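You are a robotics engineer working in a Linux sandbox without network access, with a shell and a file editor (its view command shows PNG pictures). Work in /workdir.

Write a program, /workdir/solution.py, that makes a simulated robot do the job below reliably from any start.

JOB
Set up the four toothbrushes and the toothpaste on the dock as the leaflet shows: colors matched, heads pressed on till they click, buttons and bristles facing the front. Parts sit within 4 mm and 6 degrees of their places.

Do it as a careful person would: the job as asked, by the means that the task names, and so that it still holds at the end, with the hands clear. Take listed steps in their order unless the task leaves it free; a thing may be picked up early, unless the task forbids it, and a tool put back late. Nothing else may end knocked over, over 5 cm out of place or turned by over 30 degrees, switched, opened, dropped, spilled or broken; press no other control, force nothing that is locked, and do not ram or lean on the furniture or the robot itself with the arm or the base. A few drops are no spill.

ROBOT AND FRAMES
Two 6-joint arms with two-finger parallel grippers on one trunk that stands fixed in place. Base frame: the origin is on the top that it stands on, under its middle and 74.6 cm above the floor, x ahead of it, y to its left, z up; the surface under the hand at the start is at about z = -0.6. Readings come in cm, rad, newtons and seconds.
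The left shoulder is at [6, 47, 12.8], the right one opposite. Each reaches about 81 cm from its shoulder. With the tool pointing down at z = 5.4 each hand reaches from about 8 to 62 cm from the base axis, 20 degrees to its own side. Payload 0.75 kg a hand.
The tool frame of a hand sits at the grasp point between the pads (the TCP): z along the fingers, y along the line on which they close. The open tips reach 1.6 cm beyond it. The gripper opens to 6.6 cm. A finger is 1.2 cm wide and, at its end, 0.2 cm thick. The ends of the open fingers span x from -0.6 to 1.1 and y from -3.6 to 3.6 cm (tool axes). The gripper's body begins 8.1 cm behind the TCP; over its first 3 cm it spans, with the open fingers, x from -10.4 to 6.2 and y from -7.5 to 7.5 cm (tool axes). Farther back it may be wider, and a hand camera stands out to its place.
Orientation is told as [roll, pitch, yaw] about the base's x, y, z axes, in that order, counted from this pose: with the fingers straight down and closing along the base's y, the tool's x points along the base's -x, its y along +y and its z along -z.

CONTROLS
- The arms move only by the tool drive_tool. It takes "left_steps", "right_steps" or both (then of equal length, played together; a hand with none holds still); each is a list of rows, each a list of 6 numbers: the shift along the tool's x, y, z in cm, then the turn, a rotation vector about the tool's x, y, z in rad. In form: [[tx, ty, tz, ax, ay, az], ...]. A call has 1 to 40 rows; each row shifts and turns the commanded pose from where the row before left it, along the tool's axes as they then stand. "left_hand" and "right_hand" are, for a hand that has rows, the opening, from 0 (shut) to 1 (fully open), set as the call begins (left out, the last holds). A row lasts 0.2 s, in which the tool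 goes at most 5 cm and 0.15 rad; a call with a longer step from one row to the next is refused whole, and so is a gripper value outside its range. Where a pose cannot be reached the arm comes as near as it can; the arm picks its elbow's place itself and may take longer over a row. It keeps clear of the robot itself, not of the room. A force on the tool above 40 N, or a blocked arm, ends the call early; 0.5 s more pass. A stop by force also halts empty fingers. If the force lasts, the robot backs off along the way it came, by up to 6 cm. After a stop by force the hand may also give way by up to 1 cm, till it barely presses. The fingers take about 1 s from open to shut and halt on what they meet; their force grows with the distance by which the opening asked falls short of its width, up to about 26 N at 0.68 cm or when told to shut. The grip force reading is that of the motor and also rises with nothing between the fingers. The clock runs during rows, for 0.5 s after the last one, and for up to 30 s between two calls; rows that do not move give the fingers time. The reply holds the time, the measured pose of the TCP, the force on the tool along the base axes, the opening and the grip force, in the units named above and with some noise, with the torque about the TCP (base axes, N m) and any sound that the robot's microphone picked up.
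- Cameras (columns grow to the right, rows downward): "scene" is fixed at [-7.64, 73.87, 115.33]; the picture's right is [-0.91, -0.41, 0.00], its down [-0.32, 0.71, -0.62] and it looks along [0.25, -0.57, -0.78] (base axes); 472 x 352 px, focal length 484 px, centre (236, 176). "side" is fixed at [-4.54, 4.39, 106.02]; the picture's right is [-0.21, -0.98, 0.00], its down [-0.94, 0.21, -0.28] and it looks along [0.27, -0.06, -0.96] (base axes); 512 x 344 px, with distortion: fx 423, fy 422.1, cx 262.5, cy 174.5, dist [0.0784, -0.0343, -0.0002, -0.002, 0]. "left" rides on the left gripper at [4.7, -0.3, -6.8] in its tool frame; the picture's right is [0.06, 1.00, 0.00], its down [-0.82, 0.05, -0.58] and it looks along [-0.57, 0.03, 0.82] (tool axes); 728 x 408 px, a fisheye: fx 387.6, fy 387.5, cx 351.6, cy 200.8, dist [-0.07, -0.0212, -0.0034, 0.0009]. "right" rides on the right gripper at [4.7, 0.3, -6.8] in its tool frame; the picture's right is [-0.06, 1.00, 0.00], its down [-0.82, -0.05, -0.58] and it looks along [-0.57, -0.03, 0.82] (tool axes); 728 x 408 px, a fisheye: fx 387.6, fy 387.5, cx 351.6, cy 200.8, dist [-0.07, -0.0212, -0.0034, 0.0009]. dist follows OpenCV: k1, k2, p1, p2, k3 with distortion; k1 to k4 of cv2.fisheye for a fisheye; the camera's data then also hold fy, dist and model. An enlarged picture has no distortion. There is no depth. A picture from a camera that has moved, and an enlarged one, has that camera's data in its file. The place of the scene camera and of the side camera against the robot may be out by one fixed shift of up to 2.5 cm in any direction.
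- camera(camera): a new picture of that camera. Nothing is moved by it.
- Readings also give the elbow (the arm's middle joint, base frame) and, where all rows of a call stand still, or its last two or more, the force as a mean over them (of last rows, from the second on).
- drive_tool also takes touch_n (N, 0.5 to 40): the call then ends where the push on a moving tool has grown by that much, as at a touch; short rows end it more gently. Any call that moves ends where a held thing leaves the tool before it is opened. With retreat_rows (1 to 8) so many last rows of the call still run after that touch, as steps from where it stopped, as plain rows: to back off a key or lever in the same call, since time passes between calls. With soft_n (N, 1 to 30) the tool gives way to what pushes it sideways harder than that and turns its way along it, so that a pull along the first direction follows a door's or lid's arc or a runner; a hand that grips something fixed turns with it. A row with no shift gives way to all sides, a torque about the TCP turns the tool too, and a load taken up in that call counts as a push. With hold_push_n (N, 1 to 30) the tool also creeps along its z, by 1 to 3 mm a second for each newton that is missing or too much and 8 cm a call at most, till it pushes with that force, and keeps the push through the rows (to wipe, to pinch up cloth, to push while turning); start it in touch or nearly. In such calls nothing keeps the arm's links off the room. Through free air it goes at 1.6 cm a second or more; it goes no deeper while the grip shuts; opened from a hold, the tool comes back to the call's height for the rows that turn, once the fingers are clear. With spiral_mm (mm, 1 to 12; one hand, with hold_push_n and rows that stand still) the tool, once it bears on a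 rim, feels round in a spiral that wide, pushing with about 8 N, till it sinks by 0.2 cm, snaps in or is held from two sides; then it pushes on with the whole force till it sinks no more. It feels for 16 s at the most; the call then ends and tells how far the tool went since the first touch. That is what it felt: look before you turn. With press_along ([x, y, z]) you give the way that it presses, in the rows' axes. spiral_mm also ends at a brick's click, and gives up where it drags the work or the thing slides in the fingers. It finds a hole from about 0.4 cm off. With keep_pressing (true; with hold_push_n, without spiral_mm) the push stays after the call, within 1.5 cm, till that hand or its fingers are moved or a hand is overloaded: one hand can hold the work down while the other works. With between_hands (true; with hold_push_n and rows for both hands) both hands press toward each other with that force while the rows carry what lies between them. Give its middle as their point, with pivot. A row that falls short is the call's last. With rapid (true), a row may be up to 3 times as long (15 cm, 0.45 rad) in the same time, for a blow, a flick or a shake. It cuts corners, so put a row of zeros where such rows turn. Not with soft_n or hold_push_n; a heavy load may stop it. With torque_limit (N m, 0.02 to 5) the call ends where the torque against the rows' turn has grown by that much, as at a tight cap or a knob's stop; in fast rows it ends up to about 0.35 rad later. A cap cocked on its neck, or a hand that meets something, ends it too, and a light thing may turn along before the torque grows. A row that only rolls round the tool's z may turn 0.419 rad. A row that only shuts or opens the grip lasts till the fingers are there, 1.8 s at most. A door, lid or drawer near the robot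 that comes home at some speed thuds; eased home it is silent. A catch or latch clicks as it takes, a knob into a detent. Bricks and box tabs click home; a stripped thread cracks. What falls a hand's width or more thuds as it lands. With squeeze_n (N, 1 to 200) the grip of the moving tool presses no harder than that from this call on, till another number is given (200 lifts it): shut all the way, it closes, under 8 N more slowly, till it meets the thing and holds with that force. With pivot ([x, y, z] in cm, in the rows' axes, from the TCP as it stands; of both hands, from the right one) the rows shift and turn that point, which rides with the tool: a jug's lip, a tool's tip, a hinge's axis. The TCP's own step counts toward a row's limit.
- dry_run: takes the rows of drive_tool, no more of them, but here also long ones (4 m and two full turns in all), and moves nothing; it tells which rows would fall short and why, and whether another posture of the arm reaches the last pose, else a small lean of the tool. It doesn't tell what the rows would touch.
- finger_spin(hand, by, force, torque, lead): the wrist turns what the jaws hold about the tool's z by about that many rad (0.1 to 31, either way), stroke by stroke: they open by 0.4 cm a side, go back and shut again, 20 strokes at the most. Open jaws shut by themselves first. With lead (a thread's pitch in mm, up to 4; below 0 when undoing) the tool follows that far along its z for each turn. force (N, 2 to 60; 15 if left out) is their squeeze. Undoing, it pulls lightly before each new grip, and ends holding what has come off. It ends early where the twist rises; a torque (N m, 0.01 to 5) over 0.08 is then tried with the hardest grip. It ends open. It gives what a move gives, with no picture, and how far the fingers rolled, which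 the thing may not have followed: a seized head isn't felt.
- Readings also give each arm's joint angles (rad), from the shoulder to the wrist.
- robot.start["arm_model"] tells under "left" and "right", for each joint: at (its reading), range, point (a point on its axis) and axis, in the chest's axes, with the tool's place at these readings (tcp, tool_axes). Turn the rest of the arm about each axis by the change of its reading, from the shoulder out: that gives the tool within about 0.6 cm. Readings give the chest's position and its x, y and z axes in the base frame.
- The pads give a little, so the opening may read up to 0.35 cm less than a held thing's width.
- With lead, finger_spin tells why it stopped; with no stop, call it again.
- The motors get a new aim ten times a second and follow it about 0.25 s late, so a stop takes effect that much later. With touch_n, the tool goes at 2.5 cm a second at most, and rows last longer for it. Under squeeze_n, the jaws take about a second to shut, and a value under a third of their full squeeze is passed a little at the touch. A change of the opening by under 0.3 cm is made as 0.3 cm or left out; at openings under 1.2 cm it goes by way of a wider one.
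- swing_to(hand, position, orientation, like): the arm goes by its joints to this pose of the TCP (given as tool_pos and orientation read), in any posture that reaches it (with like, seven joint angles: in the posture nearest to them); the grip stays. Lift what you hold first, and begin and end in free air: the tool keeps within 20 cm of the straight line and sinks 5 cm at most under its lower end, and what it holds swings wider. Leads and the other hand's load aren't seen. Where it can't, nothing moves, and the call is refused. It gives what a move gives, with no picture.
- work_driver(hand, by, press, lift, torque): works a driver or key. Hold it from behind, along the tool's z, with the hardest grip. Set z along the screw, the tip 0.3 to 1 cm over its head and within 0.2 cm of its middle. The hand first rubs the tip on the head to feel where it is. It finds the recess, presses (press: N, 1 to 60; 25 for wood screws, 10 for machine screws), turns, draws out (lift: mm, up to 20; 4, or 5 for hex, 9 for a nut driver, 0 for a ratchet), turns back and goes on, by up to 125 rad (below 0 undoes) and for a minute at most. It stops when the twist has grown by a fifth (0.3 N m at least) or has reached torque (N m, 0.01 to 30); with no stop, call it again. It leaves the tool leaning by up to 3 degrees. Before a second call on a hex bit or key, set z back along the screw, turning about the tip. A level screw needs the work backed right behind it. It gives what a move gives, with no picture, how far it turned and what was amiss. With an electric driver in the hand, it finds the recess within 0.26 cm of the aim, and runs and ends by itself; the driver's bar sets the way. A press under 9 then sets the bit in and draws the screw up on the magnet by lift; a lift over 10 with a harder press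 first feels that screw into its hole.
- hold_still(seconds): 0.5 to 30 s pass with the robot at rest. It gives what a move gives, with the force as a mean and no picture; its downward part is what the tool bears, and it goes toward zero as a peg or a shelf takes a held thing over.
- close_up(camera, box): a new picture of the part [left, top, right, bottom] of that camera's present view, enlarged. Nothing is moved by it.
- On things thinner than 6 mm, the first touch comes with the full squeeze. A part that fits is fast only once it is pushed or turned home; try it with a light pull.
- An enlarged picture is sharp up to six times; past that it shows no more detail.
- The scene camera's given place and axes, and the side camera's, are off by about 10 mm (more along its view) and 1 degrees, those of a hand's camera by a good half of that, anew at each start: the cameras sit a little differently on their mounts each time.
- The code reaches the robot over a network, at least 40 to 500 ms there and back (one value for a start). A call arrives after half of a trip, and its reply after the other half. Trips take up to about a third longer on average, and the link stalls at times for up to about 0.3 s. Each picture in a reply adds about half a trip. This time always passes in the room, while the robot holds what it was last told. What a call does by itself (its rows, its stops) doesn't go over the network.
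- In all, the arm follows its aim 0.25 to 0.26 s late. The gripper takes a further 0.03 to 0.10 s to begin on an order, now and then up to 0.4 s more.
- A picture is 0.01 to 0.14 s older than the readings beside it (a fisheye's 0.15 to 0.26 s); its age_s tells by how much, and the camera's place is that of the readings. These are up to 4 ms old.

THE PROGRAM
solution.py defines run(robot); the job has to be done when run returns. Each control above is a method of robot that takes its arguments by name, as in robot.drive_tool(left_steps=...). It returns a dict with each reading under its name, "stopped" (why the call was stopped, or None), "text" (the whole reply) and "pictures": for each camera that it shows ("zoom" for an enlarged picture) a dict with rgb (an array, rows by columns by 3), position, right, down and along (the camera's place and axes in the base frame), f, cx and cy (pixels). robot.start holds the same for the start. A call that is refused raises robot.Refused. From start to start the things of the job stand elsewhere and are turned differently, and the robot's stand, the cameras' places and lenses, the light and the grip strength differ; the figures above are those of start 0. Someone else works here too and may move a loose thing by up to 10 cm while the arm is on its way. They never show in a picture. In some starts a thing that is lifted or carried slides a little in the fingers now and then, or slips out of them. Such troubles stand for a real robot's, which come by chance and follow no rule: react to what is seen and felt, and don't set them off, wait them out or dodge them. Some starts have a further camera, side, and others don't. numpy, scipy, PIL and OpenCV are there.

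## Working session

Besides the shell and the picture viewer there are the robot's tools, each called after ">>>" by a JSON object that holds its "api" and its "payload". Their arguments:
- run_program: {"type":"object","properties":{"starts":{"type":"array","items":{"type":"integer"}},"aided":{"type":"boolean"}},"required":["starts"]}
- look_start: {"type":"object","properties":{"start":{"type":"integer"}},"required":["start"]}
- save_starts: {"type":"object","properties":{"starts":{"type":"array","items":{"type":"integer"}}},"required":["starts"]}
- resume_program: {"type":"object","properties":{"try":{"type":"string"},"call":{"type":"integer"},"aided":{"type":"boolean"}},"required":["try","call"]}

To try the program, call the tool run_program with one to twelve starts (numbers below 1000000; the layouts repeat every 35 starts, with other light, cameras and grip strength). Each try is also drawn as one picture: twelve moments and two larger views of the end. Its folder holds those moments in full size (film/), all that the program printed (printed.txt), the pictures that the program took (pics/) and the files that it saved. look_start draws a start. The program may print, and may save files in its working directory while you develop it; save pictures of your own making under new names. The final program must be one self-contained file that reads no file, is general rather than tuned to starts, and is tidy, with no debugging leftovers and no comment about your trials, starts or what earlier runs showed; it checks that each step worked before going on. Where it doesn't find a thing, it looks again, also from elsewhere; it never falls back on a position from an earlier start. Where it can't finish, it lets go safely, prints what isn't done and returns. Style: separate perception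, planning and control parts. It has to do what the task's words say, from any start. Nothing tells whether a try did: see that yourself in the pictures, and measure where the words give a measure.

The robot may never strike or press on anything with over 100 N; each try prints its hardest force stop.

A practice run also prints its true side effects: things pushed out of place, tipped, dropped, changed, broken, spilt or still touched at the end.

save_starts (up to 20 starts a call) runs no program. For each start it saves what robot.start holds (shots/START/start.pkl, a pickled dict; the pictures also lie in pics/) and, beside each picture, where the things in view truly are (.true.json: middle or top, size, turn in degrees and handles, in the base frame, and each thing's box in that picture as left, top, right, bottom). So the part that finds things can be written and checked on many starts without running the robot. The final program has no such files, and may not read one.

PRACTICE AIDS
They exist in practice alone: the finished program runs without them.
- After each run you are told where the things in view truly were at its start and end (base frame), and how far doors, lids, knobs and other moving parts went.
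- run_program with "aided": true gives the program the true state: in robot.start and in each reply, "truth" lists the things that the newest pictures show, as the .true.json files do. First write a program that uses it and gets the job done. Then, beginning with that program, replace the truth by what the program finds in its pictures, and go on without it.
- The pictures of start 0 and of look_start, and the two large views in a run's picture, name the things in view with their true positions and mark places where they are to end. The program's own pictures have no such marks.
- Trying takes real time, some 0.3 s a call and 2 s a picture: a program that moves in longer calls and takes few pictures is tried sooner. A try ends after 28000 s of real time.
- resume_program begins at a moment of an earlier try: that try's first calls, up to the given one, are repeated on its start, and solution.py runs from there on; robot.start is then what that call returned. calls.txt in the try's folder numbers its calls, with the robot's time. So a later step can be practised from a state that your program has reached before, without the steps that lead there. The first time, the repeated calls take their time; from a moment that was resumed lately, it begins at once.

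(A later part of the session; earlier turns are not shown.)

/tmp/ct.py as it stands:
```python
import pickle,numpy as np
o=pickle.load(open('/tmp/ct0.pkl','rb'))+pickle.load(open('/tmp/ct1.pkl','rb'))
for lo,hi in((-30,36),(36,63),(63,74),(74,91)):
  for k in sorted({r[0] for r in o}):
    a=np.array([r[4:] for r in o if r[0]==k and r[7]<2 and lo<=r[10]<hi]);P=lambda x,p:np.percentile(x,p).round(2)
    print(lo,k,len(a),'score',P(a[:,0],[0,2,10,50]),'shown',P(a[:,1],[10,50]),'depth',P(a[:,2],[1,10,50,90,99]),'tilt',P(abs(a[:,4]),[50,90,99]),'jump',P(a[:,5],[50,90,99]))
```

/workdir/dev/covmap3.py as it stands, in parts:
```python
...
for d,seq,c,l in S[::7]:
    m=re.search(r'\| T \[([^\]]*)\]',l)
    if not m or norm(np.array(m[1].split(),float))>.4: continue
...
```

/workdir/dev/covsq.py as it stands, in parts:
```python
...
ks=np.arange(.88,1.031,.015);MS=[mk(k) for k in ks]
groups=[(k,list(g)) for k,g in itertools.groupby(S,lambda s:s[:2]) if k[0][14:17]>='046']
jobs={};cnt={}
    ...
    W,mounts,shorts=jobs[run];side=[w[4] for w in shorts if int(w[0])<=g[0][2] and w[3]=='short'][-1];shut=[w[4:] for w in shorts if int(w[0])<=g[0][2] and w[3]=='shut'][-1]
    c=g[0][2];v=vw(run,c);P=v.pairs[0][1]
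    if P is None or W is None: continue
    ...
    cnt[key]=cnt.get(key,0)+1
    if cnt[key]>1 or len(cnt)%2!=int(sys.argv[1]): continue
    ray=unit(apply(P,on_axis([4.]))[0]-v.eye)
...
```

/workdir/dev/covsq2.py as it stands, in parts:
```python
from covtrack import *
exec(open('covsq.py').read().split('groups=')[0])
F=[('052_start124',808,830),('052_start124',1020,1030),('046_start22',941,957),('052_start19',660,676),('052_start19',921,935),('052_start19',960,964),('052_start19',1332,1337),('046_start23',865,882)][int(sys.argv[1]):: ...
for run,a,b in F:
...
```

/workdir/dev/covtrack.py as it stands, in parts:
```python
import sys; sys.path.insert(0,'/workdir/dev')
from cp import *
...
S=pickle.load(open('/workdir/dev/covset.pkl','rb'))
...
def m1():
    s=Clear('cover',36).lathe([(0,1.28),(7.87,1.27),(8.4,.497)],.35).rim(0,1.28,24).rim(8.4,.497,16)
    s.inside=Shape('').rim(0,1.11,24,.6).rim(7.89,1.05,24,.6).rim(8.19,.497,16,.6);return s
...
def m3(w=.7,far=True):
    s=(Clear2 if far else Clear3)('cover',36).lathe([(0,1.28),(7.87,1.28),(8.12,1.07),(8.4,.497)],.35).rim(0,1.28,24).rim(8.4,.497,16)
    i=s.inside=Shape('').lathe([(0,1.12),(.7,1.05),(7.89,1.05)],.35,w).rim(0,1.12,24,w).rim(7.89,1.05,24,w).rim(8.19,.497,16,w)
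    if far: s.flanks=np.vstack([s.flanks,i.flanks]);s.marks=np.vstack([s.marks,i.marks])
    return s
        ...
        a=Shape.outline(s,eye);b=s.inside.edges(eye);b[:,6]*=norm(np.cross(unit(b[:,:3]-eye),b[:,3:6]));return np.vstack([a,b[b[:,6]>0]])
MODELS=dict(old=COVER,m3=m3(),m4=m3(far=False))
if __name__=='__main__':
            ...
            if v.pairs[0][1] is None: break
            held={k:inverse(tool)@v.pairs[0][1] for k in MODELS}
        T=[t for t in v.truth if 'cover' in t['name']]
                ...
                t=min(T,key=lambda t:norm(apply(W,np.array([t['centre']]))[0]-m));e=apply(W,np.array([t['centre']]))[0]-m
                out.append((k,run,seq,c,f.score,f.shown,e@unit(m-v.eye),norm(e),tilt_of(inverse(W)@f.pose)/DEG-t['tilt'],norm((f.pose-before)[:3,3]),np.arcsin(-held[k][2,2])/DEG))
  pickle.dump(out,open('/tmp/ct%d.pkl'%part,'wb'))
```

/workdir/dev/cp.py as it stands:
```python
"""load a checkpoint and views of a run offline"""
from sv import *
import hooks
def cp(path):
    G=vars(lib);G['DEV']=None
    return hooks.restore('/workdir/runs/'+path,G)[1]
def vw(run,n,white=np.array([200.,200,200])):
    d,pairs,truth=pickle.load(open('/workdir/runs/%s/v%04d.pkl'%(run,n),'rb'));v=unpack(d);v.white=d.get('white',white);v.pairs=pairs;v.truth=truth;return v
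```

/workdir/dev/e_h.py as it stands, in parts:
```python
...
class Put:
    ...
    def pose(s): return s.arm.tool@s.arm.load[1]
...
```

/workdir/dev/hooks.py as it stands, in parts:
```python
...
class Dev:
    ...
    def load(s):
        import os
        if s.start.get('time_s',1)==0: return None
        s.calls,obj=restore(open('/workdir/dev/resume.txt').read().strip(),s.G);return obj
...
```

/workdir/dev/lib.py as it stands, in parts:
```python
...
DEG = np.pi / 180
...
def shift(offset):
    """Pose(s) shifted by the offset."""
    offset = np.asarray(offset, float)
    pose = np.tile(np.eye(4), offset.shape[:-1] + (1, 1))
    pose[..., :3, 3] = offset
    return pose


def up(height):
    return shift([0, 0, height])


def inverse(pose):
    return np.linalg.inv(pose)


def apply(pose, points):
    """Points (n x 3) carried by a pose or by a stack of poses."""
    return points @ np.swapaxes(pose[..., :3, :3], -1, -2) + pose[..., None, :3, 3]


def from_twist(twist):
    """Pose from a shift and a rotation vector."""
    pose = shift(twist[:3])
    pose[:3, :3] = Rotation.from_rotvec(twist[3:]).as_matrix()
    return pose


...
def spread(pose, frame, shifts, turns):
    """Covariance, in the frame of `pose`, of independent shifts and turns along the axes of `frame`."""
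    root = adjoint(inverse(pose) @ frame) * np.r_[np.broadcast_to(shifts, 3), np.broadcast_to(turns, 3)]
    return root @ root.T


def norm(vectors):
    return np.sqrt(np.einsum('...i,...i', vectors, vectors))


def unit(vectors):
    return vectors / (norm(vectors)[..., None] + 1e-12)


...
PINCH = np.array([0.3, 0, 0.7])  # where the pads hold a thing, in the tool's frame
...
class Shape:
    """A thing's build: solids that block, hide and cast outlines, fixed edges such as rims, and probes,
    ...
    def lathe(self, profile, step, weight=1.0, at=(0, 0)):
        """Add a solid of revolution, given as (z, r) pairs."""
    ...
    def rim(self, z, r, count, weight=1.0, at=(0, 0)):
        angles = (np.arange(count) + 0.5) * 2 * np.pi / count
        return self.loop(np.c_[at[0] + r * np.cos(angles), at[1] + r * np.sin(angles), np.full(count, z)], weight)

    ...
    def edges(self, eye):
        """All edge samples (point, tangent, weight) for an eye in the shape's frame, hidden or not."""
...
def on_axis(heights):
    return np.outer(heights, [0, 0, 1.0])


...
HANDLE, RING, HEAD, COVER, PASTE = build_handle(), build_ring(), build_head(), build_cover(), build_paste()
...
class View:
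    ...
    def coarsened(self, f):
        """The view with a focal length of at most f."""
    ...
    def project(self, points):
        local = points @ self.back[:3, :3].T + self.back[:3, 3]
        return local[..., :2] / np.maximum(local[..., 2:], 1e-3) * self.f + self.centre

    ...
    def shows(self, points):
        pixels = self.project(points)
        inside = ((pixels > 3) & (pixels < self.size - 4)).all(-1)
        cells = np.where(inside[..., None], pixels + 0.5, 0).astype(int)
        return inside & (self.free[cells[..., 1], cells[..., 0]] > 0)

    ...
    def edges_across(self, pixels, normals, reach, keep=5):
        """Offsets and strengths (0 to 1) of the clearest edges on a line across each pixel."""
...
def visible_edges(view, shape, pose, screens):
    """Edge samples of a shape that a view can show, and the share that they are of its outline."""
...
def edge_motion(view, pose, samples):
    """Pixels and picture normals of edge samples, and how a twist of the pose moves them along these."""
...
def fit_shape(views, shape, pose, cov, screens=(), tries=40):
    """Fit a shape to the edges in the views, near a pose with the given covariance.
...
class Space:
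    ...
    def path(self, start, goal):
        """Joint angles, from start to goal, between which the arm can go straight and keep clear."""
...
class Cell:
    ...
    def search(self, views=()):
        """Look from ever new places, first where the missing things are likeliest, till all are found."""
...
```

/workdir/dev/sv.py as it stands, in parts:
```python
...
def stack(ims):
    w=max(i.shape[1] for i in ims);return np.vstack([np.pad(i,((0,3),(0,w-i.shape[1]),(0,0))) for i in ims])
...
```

View /workdir/view/a.png

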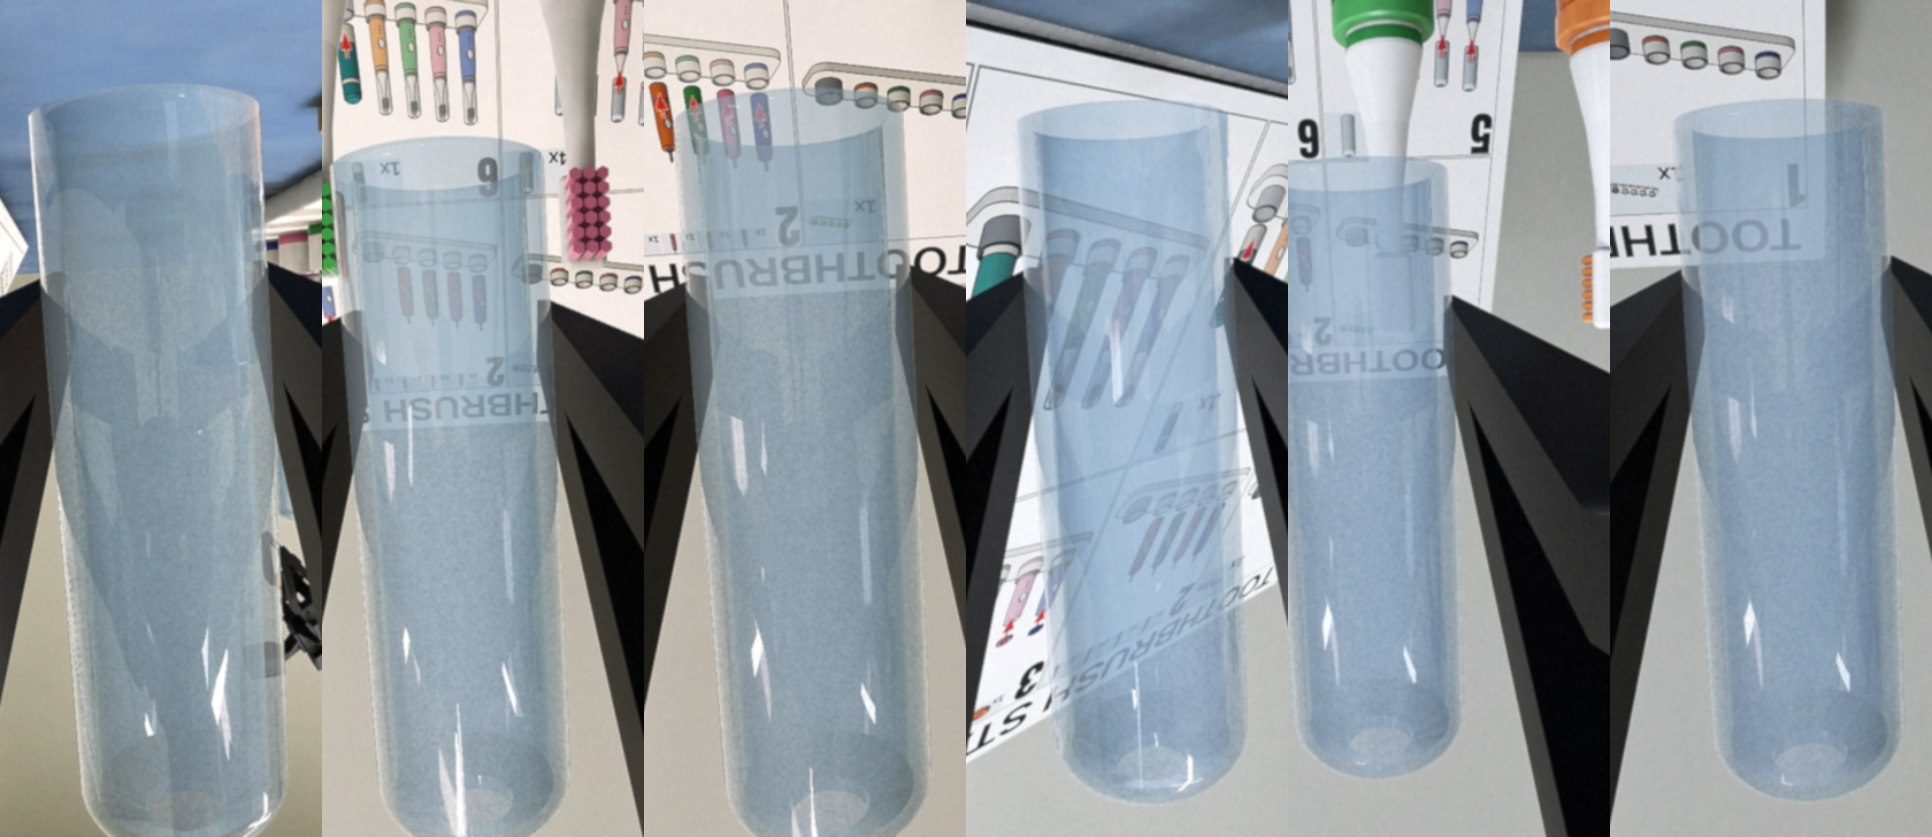

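```bash
cd /workdir/dev && python3 - <<'E'
s=open('covsq.py').read()
s=s.replace("c=g[0][2];v=vw","c=g[min(2,len(g)-1)][2];v=vw").replace("k[0][14:17]>='046'","k[0][14:17]>='042'").replace("if cnt[key]>1 or","if cnt[key]>1 or pitch>62 or")
open('/tmp/covsq3.py','w').write("import sys;sys.path.insert(0,'/workdir/dev')\n"+s)
E
(OMP_NUM_THREADS=1 timeout 560 python3 /tmp/covsq3.py 0 & OMP_NUM_THREADS=1 timeout 560 python3 /tmp/covsq3.py 1; wait) 2>&1 | sort -n
cat > /tmp/vv.py <<'E'
import sys; sys.path.insert(0,'/workdir/dev')
from covtrack import *
exec(open('covsq.py').read().split('groups=')[0])
F=[('046_start23',865),('046_start23',869),('052_start124',1020),('046_start22',945)]
ims=[]
for r,n in F:
    v=vw(r,n);P=v.pairs[0][1];ray=unit(apply(P,on_axis([4.]))[0]-v.eye)
    fs=[max((fit_shape([v],M,Q,spread(Q,Q@up(3),.2,[.04,.04,1e-4])) for z,dd in((0,0),(0,-.5),(-.5,-.5)) for Q in [shift(ray*dd)@P@up(z)]),key=lambda f:f.score) for M in MS]
    print(r,n,[round(f.score,2) for f in fs]);b=int(np.argmax([f.score for f in fs]));M=MS[b];f=fs[b]
    im=v.rgb[...,::-1].copy();e,_=visible_edges(v,M,f.pose,())
    vc=v.coarsened(36*norm(v.eye-apply(P,on_axis([4.]))[0]));px,nr,_=edge_motion(vc,f.pose,e);o,st=vc.edges_across(px,nr,6);sc=(st*np.exp(-o*o/2/1.44)).max(1)
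    im=cv2.resize(im,None,fx=1.5,fy=1.5)
    for u,s in zip(v.project(apply(f.pose,e[:,:3])),sc): cv2.circle(im,tuple(int(a) for a in np.round((u*1.5+.25)*8)),12,(0,255,0) if s>.5 else (0,0,255),-1,cv2.LINE_AA,3)
    c=int(v.project(apply(P,on_axis([4.])))[0,0]*1.5);ims.append(im[:,c-220:c+220])
cv2.imwrite('/workdir/view/a.png',np.hstack(ims))
E
python3 /tmp/vv.py | sed 's/np.float64//g'
```

```text
-58 hold 1.5 042_start21 1090 k 1.000 score 0.74 (k=1: 0.74) depth -0.01 ['2.48', '11.5'] 2.48
-19 hold 1.8 042_start33 946 k 1.030 score 0.83 (k=1: 0.81) depth -0.37 ['2.44', '12.4'] 2.44
  8 hold 3.7 042_start24 1157 k 0.985 score 0.74 (k=1: 0.73) depth 0.03 ['2.42', '11.9'] 2.42
  8 hold 4.1 042_start20 1286 k 0.985 score 0.66 (k=1: 0.66) depth 0.05 ['2.43', '11.5'] 2.4
  8 hold 4.2 042_start21 1121 k 1.000 score 0.71 (k=1: 0.71) depth -0.15 ['2.42', '12.6'] 2.42
 10 hold 4.2 046_start32 829 k 1.000 score 0.68 (k=1: 0.68) depth -0.05 ['2.42', '12.2'] 2.42
 11 hold 4.0 046_start58 1038 k 0.985 score 0.69 (k=1: 0.68) depth 0.01 ['2.41', '13.3'] 2.41
 25 hold 2.4 045_start8 847 k 0.985 score 0.73 (k=1: 0.73) depth 0.33 ['2.5', '14.0'] 2.48
 26 hold 2.6 046_start23 869 k 0.940 score 0.64 (k=1: 0.58) depth -0.09 ['2.48', '12.3'] 2.48
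 26 hold 2.7 046_start22 945 k 0.910 score 0.70 (k=1: 0.59) depth 0.45 ['2.42', '12.7'] 2.42
 27 hold 2.4 042_start20 1104 k 0.955 score 0.63 (k=1: 0.58) depth -0.05 ['2.43', '11.9'] 2.43
 27 hold 2.6 052_start124 812 k 0.925 score 0.64 (k=1: 0.57) depth 0.11 ['2.46', '12.9'] 2.46
 27 hold 2.7 042_start24 1061 k 1.000 score 0.61 (k=1: 0.61) depth -0.04 ['2.46', '13.3'] 2.46
 27 hold 2.8 045_start65 909 k 1.000 score 0.70 (k=1: 0.70) depth 0.08 ['2.48', '12.3'] 2.48
 28 hold 2.4 046_start32 863 k 0.880 score 0.74 (k=1: 0.69) depth 0.78 ['2.48', '12.0'] 2.48
 28 hold 2.5 042_start26 1040 k 0.955 score 0.65 (k=1: 0.57) depth 0.16 ['2.43', '11.5'] 2.43
 28 hold 2.5 046_start67 902 k 0.985 score 0.73 (k=1: 0.70) depth 0.01 ['2.44', '13.0'] 2.44
 28 hold 2.7 050_start129 425 k 0.940 score 0.60 (k=1: 0.52) depth 0.17 ['2.41', '11.5'] 2.41
 28 hold 2.8 042_start21 824 k 0.985 score 0.68 (k=1: 0.65) depth 0.16 ['2.48', '11.5'] 2.48
 29 hold 2.5 052_start120 661 k 0.985 score 0.67 (k=1: 0.65) depth 0.06 ['2.46', '12.1'] 2.46
 30 hold 2.6 042_start33 989 k 1.000 score 0.77 (k=1: 0.77) depth -0.01 ['2.49', '12.5'] 2.49
 30 hold 2.6 052_start19 665 k 0.955 score 0.64 (k=1: 0.58) depth -0.03 ['2.44', '12.6'] 2.44
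 40 hold 6.4 046_start48 963 k 1.030 score 0.64 (k=1: 0.62) depth -0.50 ['2.43', '13.7'] 2.43
 42 hold 3.3 052_start123 903 k 0.970 score 0.61 (k=1: 0.56) depth -0.23 ['2.42', '11.4'] 2.42
 43 hold 2.8 045_start34 811 k 0.895 score 0.78 (k=1: 0.75) depth 0.81 ['2.48', '12.3'] 2.48
 44 hold 3.2 042_start20 1038 k 0.985 score 0.68 (k=1: 0.67) depth 0.05 ['2.46', '11.9'] 2.46
 44 hold 3.2 042_start26 939 k 0.985 score 0.65 (k=1: 0.65) depth -0.15 ['2.45', '11.6'] 2.45
 47 hold 3.4 046_start57 873 k 0.985 score 0.71 (k=1: 0.70) depth -0.02 ['2.47', '14.5'] 2.47
 48 hold 3.1 045_start60 846 k 0.985 score 0.73 (k=1: 0.72) depth 0.04 ['2.44', '11.1'] 2.44
 56 hold 4.0 046_start67 773 k 1.000 score 0.67 (k=1: 0.67) depth -0.02 ['2.47', '13.8'] 2.46
 56 hold 4.0 052_start120 703 k 1.000 score 0.69 (k=1: 0.69) depth -0.03 ['2.43', '12.4'] 2.43
 56 hold 4.1 050_start124 422 k 0.985 score 0.68 (k=1: 0.67) depth -0.09 ['2.46', '12.3'] 2.46
 56 hold 4.1 051_start124 652 k 0.985 score 0.65 (k=1: 0.64) depth -0.16 ['2.46', '11.7'] 2.46
 57 hold 3.9 046_start32 759 k 0.970 score 0.65 (k=1: 0.64) depth 0.13 ['2.42', '12.9'] 2.42
 57 hold 4.0 046_start44 1163 k 0.985 score 0.64 (k=1: 0.63) depth 0.01 ['2.48', '11.8'] 2.48
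 57 hold 4.1 045_start27 823 k 0.985 score 0.67 (k=1: 0.66) depth 0.08 ['2.5', '12.0'] 2.47
 57 hold 4.1 051_start128 662 k 0.985 score 0.73 (k=1: 0.72) depth 0.14 ['2.49', '11.3'] 2.49
 58 hold 4.2 045_start12 738 k 1.000 score 0.74 (k=1: 0.74) depth 0.20 ['2.44', '11.5'] 2.44
 59 hold 3.8 050_start8 468 k 0.940 score 0.66 (k=1: 0.65) depth 0.27 ['2.46', '14.7'] 2.46
046_start23 865 [(0.54), (0.6), (0.6), (0.6), (0.62), (0.65), (0.67), (0.69), (0.64), (0.57), (0.61)]
046_start23 869 [(0.5), (0.53), (0.63), (0.64), (0.64), (0.63), (0.62), (0.61), (0.58), (0.57), (0.54)]
052_start124 1020 [(0.61), (0.61), (0.64), (0.66), (0.64), (0.65), (0.61), (0.58), (0.58), (0.56), (0.56)]
046_start22 945 [(0.62), (0.68), (0.7), (0.67), (0.65), (0.66), (0.61), (0.6), (0.59), (0.57), (0.56)]
```

View /workdir/view/a.png

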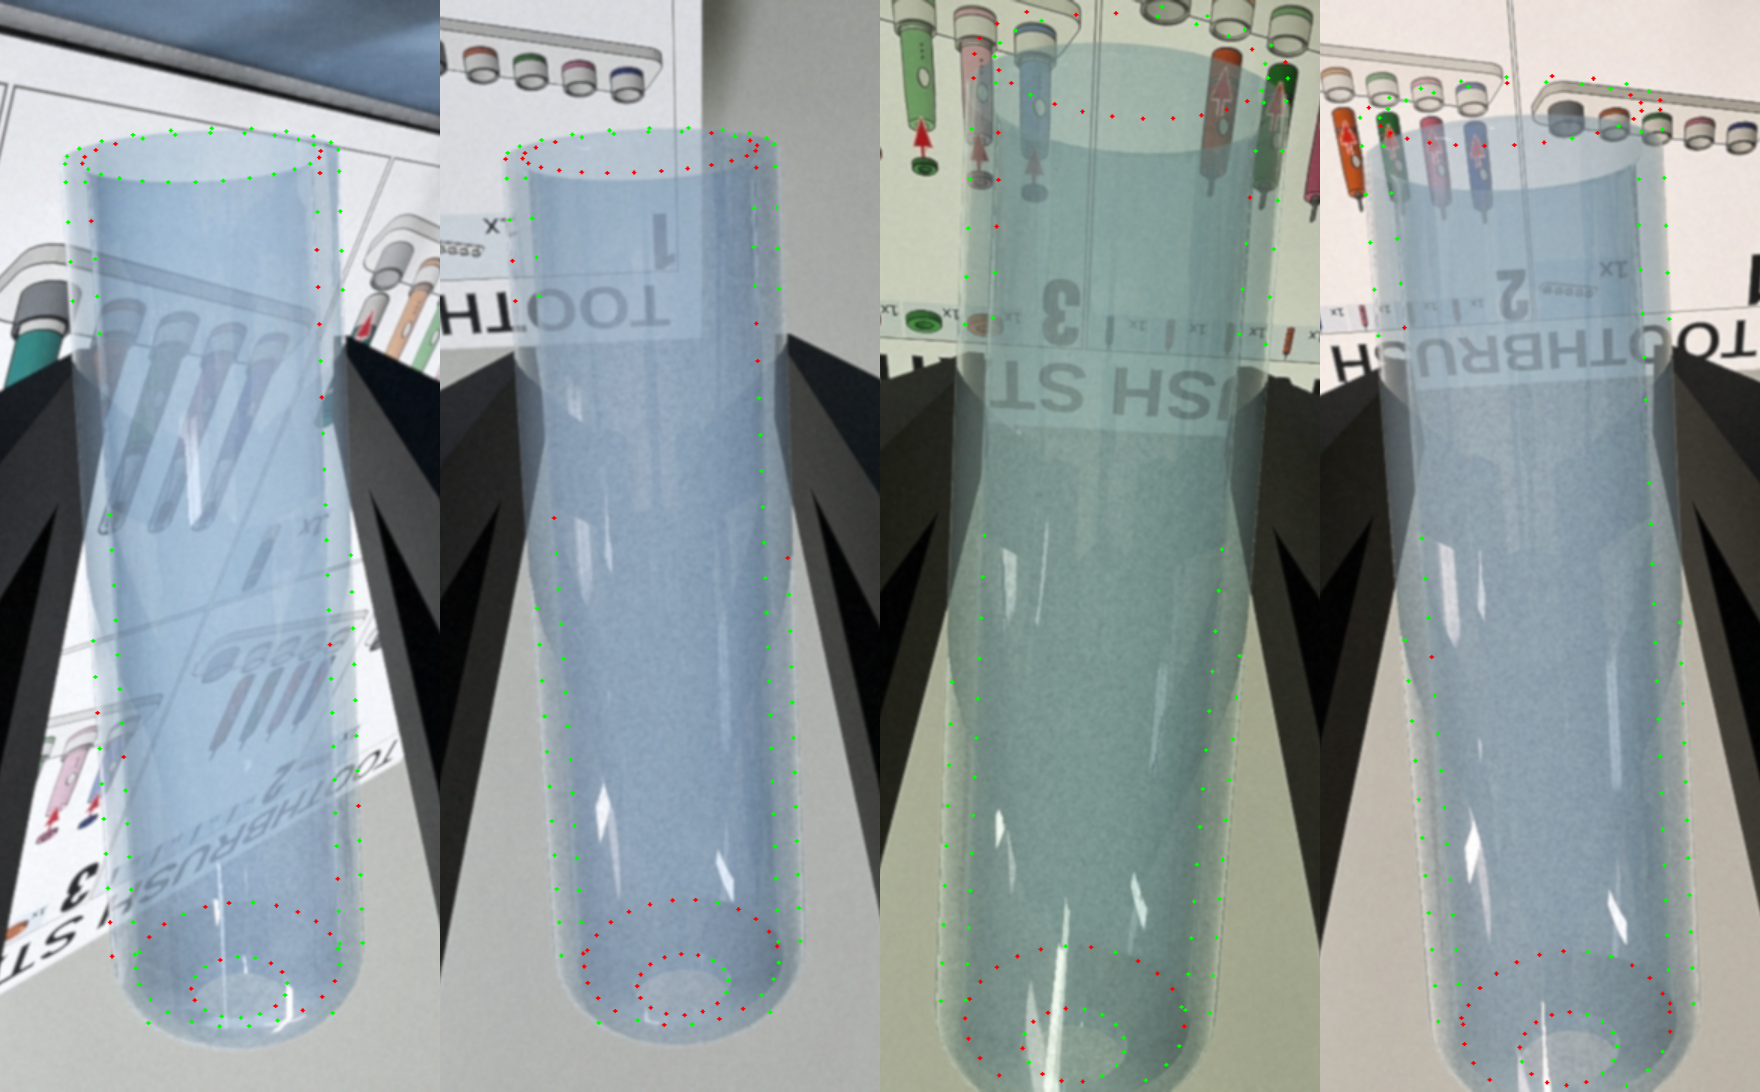

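```bash
cd /workdir/dev && cat > covmap4.py <<'E'
from covtrack import *
ph=np.radians(np.arange(0,71,7.));ds=np.arange(-.15,.15,.01);acc=0;n=0
M=m1()
for d,seq,c,l in S[::5]:
    m=re.search(r'\| T \[([^\]]*)\]',l)
    if not m or norm(np.array(m[1].split(),float))>.4: continue
    v=vw(d[14:],c);P=v.pairs[0][1]
    if P is None: continue
    f=fit_shape([v],M,P,spread(P,P@up(4),.1,[.02,.02,1e-4]));P=f.pose
    if f.score<.66: continue
    v=v.coarsened(36*norm(v.eye-apply(P,on_axis([4.]))[0]))
    s=Shape('');F,D=np.meshgrid(ph,ds,indexing='ij');t=np.arctan(.58/1.28*np.tan(F));R=1.28*np.cos(t)+D*np.cos(F);Z=7.85+.58*np.sin(t)+D*np.sin(F)
    s.flanks=np.stack([0*Z,0*Z,Z,R,-np.tan(F),0*Z+1],-1).reshape(-1,6)
    e=s.edges(apply(inverse(P),v.eye[None])[0]);ok=v.shows(apply(P,e[:,:3]))&(e[:,6]>0)
    px,nr,_=edge_motion(v,P,e);o,st=v.edges_across(px,nr,2,2)
    acc=acc+((st*np.exp(-o*o/2/.5)).max(1)*ok).reshape(2,*Z.shape).sum(0);n=n+ok.reshape(2,*Z.shape).sum(0)
m=acc/(n+1)
for i,f in enumerate(ph):
    a=np.argmax(m[i]);print('%.0f d %.2f (%.2f) n %d  z %.3f r %.3f support %.3f'%(f/DEG,ds[a],m[i,a],n[i,a],Z[i,a],R[i,a],R[i,a]*np.cos(f)+(Z[i,a]-8)*np.sin(f)))
E
python3 covmap4.py
```

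```text
0 d -0.01 (0.51) n 76  z 7.850 r 1.270 support 1.270
7 d -0.03 (0.57) n 88  z 7.879 r 1.248 support 1.224
14 d -0.04 (0.60) n 112  z 7.905 r 1.233 support 1.174
21 d -0.04 (0.61) n 147  z 7.935 r 1.224 support 1.119
28 d -0.05 (0.66) n 224  z 7.962 r 1.200 support 1.042
35 d -0.05 (0.66) n 312  z 7.997 r 1.179 support 0.964
42 d -0.06 (0.62) n 398  z 8.029 r 1.141 support 0.867
49 d -0.06 (0.68) n 418  z 8.073 r 1.096 support 0.774
56 d -0.06 (0.67) n 282  z 8.124 r 1.029 support 0.678
63 d -0.07 (0.68) n 262  z 8.173 r 0.925 support 0.574
70 d -0.03 (0.48) n 124  z 8.274 r 0.791 support 0.528
```

```bash
cd /workdir && python3 - <<'E'
s=open('dev/covtrack.py').read()
s=s.replace("MODELS=dict(old=COVER,m3=m3(),m4=m3(far=False))","""def m5(fo=1,fi=.7,foot=1,footi=.7,top=.7,dome=1,clear=False):
    s=(Clear2 if clear else Clear3)('cover',36).lathe([(0,1.28),(7.75,1.28)],.35,fo).lathe([(7.75,1.28),(7.87,1.25),(7.97,1.19),(8.11,1.05),(8.4,.497)],.06,dome).rim(0,1.28,24,foot).rim(8.4,.497,16)
    i=s.inside=Shape('').lathe([(0,1.12),(.7,1.05),(7.89,1.05)],.35,fi).rim(0,1.12,24,footi).rim(7.89,1.05,24,top).rim(8.19,.497,16,top)
    if clear: s.flanks=np.vstack([s.flanks,i.flanks]);s.marks=np.vstack([s.marks,i.marks])
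    return s
MODELS=dict(old=COVER,a=m5(1,.5,1.5,.8,.5,1),b=m5(1,0,1.5,.8,.5,1.3),c=m5(.7,.4,2,1,.5,1.5))""")
s=s.replace("held={k:inverse(tool)@v.pairs[0][1] for k in MODELS}","tw=np.array(re.findall(r'\\[([^\\]]*)\\]',l)[0].split(),float);held={k:shift(PINCH)@inverse(from_twist(tw))@shift(-PINCH)@inverse(tool)@v.pairs[0][1] for k in MODELS}")
s=s.replace("np.arcsin(-held[k][2,2])/DEG))","np.arcsin(-held['old'][2,2])/DEG,e@f.pose[:3,2]))")
open('dev/covtrack.py','w').write(s)
s=open('/tmp/ct.py').read()
s=s.replace("'tilt',","'axial',P(a[:,7],[1,10,50,90,99]),'tilt',").replace("'shown',P(a[:,1],[10,50]),","")
open('/tmp/ct.py','w').write(s)
E
(OMP_NUM_THREADS=1 timeout 570 python3 dev/covtrack.py 0 4 & OMP_NUM_THREADS=1 timeout 570 python3 dev/covtrack.py 1 4; wait) 2>&1 | tail; python3 /tmp/ct.py
```

```text
-30 a 109 score [0.51 0.53 0.55 0.6 ] depth [-1.06 -0.51 -0.29 -0.01  0.08] axial [-1.59 -0.47 -0.07  0.01  0.12] tilt [0.56 1.72 2.55] jump [0.04 0.11 0.28]
-30 b 113 score [0.49 0.5  0.53 0.58] depth [-0.59 -0.46 -0.22 -0.01  0.08] axial [-0.49 -0.19 -0.06  0.04  0.14] tilt [0.54 1.27 2.37] jump [0.03 0.1  0.28]
-30 c 107 score [0.47 0.49 0.52 0.59] depth [-0.52 -0.45 -0.21 -0.    0.08] axial [-0.41 -0.13 -0.06  0.01  0.12] tilt [0.39 0.88 1.37] jump [0.03 0.1  0.29]
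-30 old 113 score [0.63 0.65 0.69 0.76] depth [-0.62 -0.55 -0.4  -0.05  0.02] axial [-0.6  -0.48 -0.05  0.08  0.17] tilt [0.72 1.84 2.61] jump [0.04 0.13 0.3 ]
36 a 101 score [0.57 0.59 0.62 0.68] depth [-0.21 -0.17 -0.05  0.03  0.09] axial [-0.2  -0.16 -0.07  0.    0.14] tilt [0.77 1.59 1.9 ] jump [0.01 0.18 0.59]
36 b 101 score [0.58 0.59 0.63 0.7 ] depth [-0.21 -0.18 -0.05  0.03  0.1 ] axial [-0.2  -0.16 -0.07 -0.01  0.04] tilt [0.89 1.66 1.95] jump [0.01 0.18 0.59]
36 c 101 score [0.59 0.59 0.62 0.69] depth [-0.21 -0.16 -0.06  0.03  0.09] axial [-0.2  -0.16 -0.07  0.    0.04] tilt [0.83 1.65 1.96] jump [0.01 0.18 0.59]
36 old 101 score [0.6  0.63 0.66 0.75] depth [-0.49 -0.17 -0.01  0.08  0.13] axial [-0.21 -0.17 -0.09  0.    0.3 ] tilt [0.98 1.72 2.8 ] jump [0.01 0.19 0.57]
63 a 262 score [0.57 0.61 0.63 0.72] depth [-0.17 -0.11 -0.03  0.1   0.2 ] axial [-0.24 -0.14 -0.07 -0.    0.03] tilt [0.62 0.97 1.2 ] jump [0.01 0.11 0.3 ]
63 b 262 score [0.27 0.61 0.64 0.73] depth [-0.18 -0.11 -0.03  0.11  0.22] axial [-0.24 -0.15 -0.07 -0.    0.05] tilt [0.62 0.92 1.24] jump [0.01 0.11 0.3 ]
63 c 262 score [0.55 0.61 0.63 0.72] depth [-0.16 -0.11 -0.02  0.1   0.2 ] axial [-0.24 -0.14 -0.07 -0.    0.03] tilt [0.62 0.91 1.21] jump [0.01 0.11 0.3 ]
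63 old 262 score [0.59 0.61 0.65 0.74] depth [-1.1  -0.26 -0.06  0.06  0.22] axial [-0.24 -0.14 -0.05  0.06  0.76] tilt [0.68 2.33 5.74] jump [0.02 0.19 0.39]
74 a 298 score [0.21 0.61 0.64 0.71] depth [-0.07  0.01  0.09  0.16  0.21] axial [-0.22 -0.18 -0.11 -0.03  0.03] tilt [0.32 0.78 1.19] jump [0.01 0.17 0.81]
74 b 298 score [0.19 0.6  0.64 0.71] depth [-0.05  0.    0.09  0.16  0.2 ] axial [-0.22 -0.18 -0.11 -0.03  0.03] tilt [0.34 0.81 1.26] jump [0.01 0.19 0.74]
74 c 298 score [0.23 0.6  0.63 0.7 ] depth [-0.06  0.01  0.1   0.16  0.21] axial [-0.22 -0.18 -0.11 -0.03  0.02] tilt [0.31 0.75 1.16] jump [0.01 0.15 0.92]
74 old 298 score [0.53 0.61 0.65 0.75] depth [-0.51 -0.21  0.06  0.18  0.24] axial [-0.25 -0.19 -0.09  0.11  0.36] tilt [0.39 1.2  2.87] jump [0.03 0.25 0.93]
```

```bash
cd /workdir && python3 - <<'E'
import pickle,numpy as np
o=pickle.load(open('/tmp/ct0.pkl','rb'))+pickle.load(open('/tmp/ct1.pkl','rb'))
D={}
for r in o: D.setdefault(r[1:4],{})[r[0]]=r[4:]
for k,v in D.items():
    if v['c'][0]<.5 or v['c'][3]>.75 or v['old'][3]>.75: print(k,*['%s sc %.2f d %.2f e %.2f tilt %.1f j %.2f |'%(m,v[m][0],v[m][2],v[m][3],v[m][4],v[m][5]) for m in('old','c')],round(v['old'][6]))
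E
sed -n 1,135p src/37_detect.py
```

```text
('052_start120', 43, 1469) old sc 0.73 d -1.12 e 1.12 tilt 5.9 j 0.70 | c sc 0.64 d 0.02 e 0.15 tilt -1.0 j 0.02 | 73
('052_start120', 43, 1471) old sc 0.69 d -1.15 e 1.17 tilt 5.9 j 0.00 | c sc 0.65 d -0.02 e 0.19 tilt -1.1 j 0.00 | 73
('052_start120', 43, 1473) old sc 0.70 d -1.14 e 1.16 tilt 5.8 j 0.03 | c sc 0.63 d 0.01 e 0.22 tilt -1.1 j 0.01 | 73
('052_start120', 43, 1475) old sc 0.67 d -1.20 e 1.23 tilt 4.8 j 0.19 | c sc 0.64 d 0.03 e 0.26 tilt -1.0 j 0.01 | 74
('052_start120', 43, 1477) old sc 0.68 d -1.08 e 1.10 tilt 5.7 j 0.20 | c sc 0.59 d 0.04 e 0.21 tilt -1.3 j 0.02 | 73
('052_start19', 38, 1143) old sc 0.70 d -0.43 e 0.48 tilt -1.7 j 0.12 | c sc 0.48 d -0.47 e 0.52 tilt -0.7 j 0.04 | 26
('052_start19', 44, 1334) old sc 0.69 d -0.15 e 0.21 tilt -1.1 j 0.02 | c sc 0.47 d -0.31 e 0.36 tilt -0.4 j 0.09 | 29
('052_start19', 44, 1346) old sc 0.15 d -1.20 e 2.12 tilt -50.2 j 0.17 | c sc 0.13 d -1.32 e 2.16 tilt -49.3 j 0.09 | 60
('052_start19', 44, 1347) old sc 0.12 d -1.23 e 2.03 tilt -50.1 j 0.12 | c sc 0.12 d -1.38 e 2.12 tilt -48.5 j 0.11 | 60
('046_start22', 33, 945) old sc 0.72 d -0.24 e 0.29 tilt -1.2 j 0.11 | c sc 0.73 d -0.91 e 1.48 tilt 0.6 j 1.51 | 26
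('046_start22', 33, 947) old sc 0.78 d -0.38 e 0.49 tilt -0.2 j 0.04 | c sc 0.84 d -1.34 e 2.16 tilt 0.5 j 0.80 | 25
('046_start22', 33, 949) old sc 0.79 d -0.38 e 0.46 tilt -0.9 j 0.02 | c sc 0.84 d -1.35 e 2.14 tilt 0.8 j 0.04 | 25
('046_start22', 33, 951) old sc 0.78 d -0.30 e 0.36 tilt -1.6 j 0.01 | c sc 0.80 d -1.48 e 2.41 tilt -0.8 j 0.21 | 26
('046_start22', 33, 953) old sc 0.79 d -0.26 e 0.35 tilt -2.1 j 0.05 | c sc 0.47 d -1.36 e 2.35 tilt 0.9 j 0.11 | 26
('046_start22', 33, 955) old sc 0.76 d -0.30 e 0.34 tilt -1.6 j 0.02 | c sc 0.47 d -1.44 e 2.45 tilt 1.9 j 0.09 | 27
('046_start22', 33, 956) old sc 0.76 d -0.32 e 0.37 tilt -1.4 j 0.06 | c sc 0.51 d -1.36 e 2.26 tilt 0.5 j 0.22 | 27
('050_start8', 8, 464) old sc 0.64 d -0.49 e 0.77 tilt 1.2 j 0.13 | c sc 0.72 d -0.07 e 0.51 tilt 0.8 j 0.40 | 58
('052_start120', 39, 1355) old sc 0.53 d -0.51 e 0.56 tilt -2.5 j 0.72 | c sc 0.31 d 0.14 e 0.38 tilt -8.6 j 0.18 | 88
('052_start120', 44, 1509) old sc 0.66 d -0.71 e 0.81 tilt -2.2 j 0.36 | c sc 0.68 d 0.05 e 0.20 tilt 0.3 j 0.01 | 83
('052_start124', 47, 1498) old sc 0.73 d -0.47 e 0.54 tilt 0.5 j 0.25 | c sc 0.49 d -0.45 e 0.52 tilt -0.1 j 0.21 | 26
('052_start124', 47, 1506) old sc 0.77 d -0.62 e 0.76 tilt -1.5 j 0.08 | c sc 0.57 d -0.33 e 0.34 tilt 0.2 j 0.01 | 26
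('052_start124', 47, 1513) old sc 0.76 d -0.62 e 0.75 tilt -1.8 j 0.03 | c sc 0.52 d -0.33 e 0.33 tilt -0.6 j 0.00 | 26
('052_start48', 47, 1405) old sc 0.67 d 0.03 e 0.19 tilt 0.3 j 2.53 | c sc 0.23 d -0.47 e 1.37 tilt -21.8 j 0.40 | 80
def best_views(views, points, screens, count):
    """The views that show the points largest."""
    def merit(view):
        seen = view.shows(points) & ~hidden(view.eye, points, screens)
        return seen.mean() ** 2 * view.f / norm(points.mean(0) - view.eye)

    merits = np.array([merit(view) for view in views])
    return [views[index] for index in np.argsort(-merits)[:count] if merits[index] > 0.4 * merits.max()]


def find_large(views, thing, screens=(), slack=(0, 0)):
    """The best fit of the dock, the tray or the leaflet; `slack` is what the cameras' height and tilt may be off."""
    (stances, shifts, turns), = stances_of(thing.shape)
    shifts, turns = np.add(shifts, [0, 0, slack[0]]), np.add(turns, [slack[1], slack[1], 0])
    fits = [NO_FIT]
    for pose in scan_contrast(views, thing, stances, np.pad(grid(*WORK_AREA, 1), ((0, 0), (0, 1))), 3):
        chosen = best_views(views, apply(pose, thing.shape.inner_probes), screens, 4)
        for start in pose @ standing(1 if thing.shape is LEAFLET else 2):
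            fits.append(fit_shape(chosen, thing.shape, start, spread(start, shift(start[:3, 3]), shifts, turns),
                                  screens, tries=80 // max(len(chosen), 1)))
    return max(fits, key=lambda fit: fit.score * (fit.shown > 0.5))


def unexplained(view, scene, without=()):
    """A mask of the view without the things that are known, but for the plates on which a part may lie."""
    mask = view.free.copy()
    sockets = [(SOCKET, scene.dock.pose @ shift([x, 0, 0])) for x in SOCKET_X.values()]
    for shape, pose in scene.solids([scene.tray, scene.dock, *without]) + sockets:
        corners = apply(pose, shape.hull * [1, shape is not LEAFLET, 1])
        if shape not in (TRUNK, ARM_BASE) and (apply(view.back, corners)[:, 2] > 0).any():
            view.paint(mask, corners, 0, 3)
    return mask


def open_places(scene):
    """Points all over the table at which a part may rest."""
    places = scene.ground(grid(*WORK_AREA, 0.33))
    for solid, pose in scene.solids(scene.things):
        places = places[solid.distance(apply(inverse(pose), places + 1.8 * UPWARD), 1) > 0.5]
    return places


def stray_colour(view, mask, colour, places):
    """The place at which the unmasked view shows a colour best, or None if it does not show it."""
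    cue = cv2.blur(view.cue(colour) * (mask > 0), (5, 5))
    values = cue.take(view.cells(*apply(view.back, places).T)) * (norm(places - view.eye) < 60)
    return places[np.argmax(values)] if values.max() > 0.6 else None


def guesses(view, mask, shape, ways, places, count):
    """Poses, with their covariances, at which the unmasked view may show a part that rests in one of the ways."""
    stances, shifts, turns = ways
    for pose in scan_outlines(view, view.grain * mask, shape, stances, places, count):
        depth = 0.4 * np.r_[unit(apply(inverse(pose), view.eye[None])[0]), 0, 0, 0]
        yield pose, spread(pose, shift((pose @ up(shape.height / 2))[:3, 3]), shifts, turns) + np.outer(depth, depth)


def overlaps(shape, pose, solids):
    """Whether a part in this pose would stand inside one of the solids."""
    points = apply(pose, on_axis(np.linspace(0.2, 0.8, 5) * shape.height))
    return any((other.distance(apply(inverse(place), points), 1) < 0.15).mean() > 0.3 for other, place in solids)


def colour_of(view, shape, pose):
    """The colour that a part wears, or 'clear' if it shows none."""
    eye = apply(inverse(pose), view.eye[None])[0]
    angles = np.arctan2(eye[1], eye[0]) + np.linspace(-0.8, 0.8, 9)
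    points = apply(pose @ turn(2, angles), np.insert(np.linspace(*BANDS[shape], 5), 1, 0, 1)).reshape(-1, 3)
    tint = np.median(view.tints(view.pixels_at(points)), 0)
    if norm(tint) < (0.45 if shape is COVER else 0.15):
        return 'clear'
    return max(COLOURS + ('teal',), key=lambda colour: tint @ unit(np.array(TINTS[colour])))


def surfaced(shape, pose, eye):
    """A part's pose, drawn toward the eye till its side is out of the table."""
    middle = (pose @ up(shape.height / 2))[:3, 3]
    sunk = max(shape.radius(shape.height / 2) * np.sin(tilt_of(pose)) - middle[2], 0)
    return shift((eye - middle) * sunk / (eye - middle)[2]) @ pose


def fit_again(view, thing, screens, slack, rise=0.12):
    """Fit a thing near where it is known to be; it may be off by `slack` to the sides and by `rise` in height."""
    def fit_from(pose, pivot, more, turns):
        cov = spread(pose, shift(pivot), [slack, slack, rise + more], turns)
        return fit_shape([view], thing.shape, pose, cov, screens)

    if tilt_of(thing.pose) > 20 * DEG:
        more = 0 if thing.shape is COVER else 0.08
        return fit_from(surfaced(thing.shape, thing.pose, view.eye), thing.middle, more, 0.05)
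    foot = thing.pose[:3, 3]
    erect = shift(foot) @ turn(2, yaw_of(thing.pose))
    if thing.support is None:
        poses = erect @ standing(2 if thing.shape is TRAY else 1)  # the tray looks nearly the same both ways round
        fits = [fit_from(pose, foot, 0, [0.003, 0.003, slack / 15]) for pose in poses]
        return fits[-1] if fits[-1].score > fits[0].score + 0.02 else fits[0]
    fit = fit_from(erect, foot, 0, [0.03 if thing.shape is RING else 0.012] * 2 + [1e-4])
    leaning = fit if fit.score > 0.8 else fit_from(thing.pose, foot, 0.28, [0.08, 0.08, 1e-4])
    return leaning if leaning.score > fit.score + 0.1 else fit


def fit_in_hand(view, shape, tool, in_hand, screens):
    """Fit a held part where it was in the hand; only a clearly better fit shows that it has slid or swung."""
    pinch = tool @ shift(PINCH)

    def fit_from(slide, swing, slack):
        pose = pinch @ turn(1, swing) @ shift(-PINCH) @ in_hand @ up(slide)
        cov = spread(pose, pinch, [slack, 0.05, slack], [0.02, 0.3 * slack, 0.02])
        return fit_shape([view], shape, pose, cov, screens)

    def merit(fit):
        pinched = shape.distance(apply(inverse(fit.pose) @ tool, PINCH[None]), 1)[0] < 0.6
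        return fit.score * (pinched and fit.shown > max(0.6 * unmoved.shown, 0.2))

    unmoved = fit_from(0, 0, 0.12)
    if unmoved.score > 0.75:
        return unmoved
    moved = max((fit_from(slide * shape.height, swing, 0.35) for slide in (0.07, 0, -0.07, -0.14, -0.21)
                 for swing in (-0.5, -0.25, 0, 0.25, 0.5)), key=merit)
    return moved if merit(moved) > max(unmoved.score + 0.12, 0.58) else unmoved


def fit_on_seat(view, part, screens):
    """Fit a part on its seat, where it may have stuck on its way down."""
    poses = part.goal @ shift(on_axis([0, 0.6, 1.3, 2]))
    fits = [fit_shape([view], part.shape, pose, spread(pose, pose, [0.1, 0.1, 0.25], [0.015, 0.015, 1e-4]), screens)
            for pose in poses]
    return max(fits, key=lambda fit: fit.score)
```

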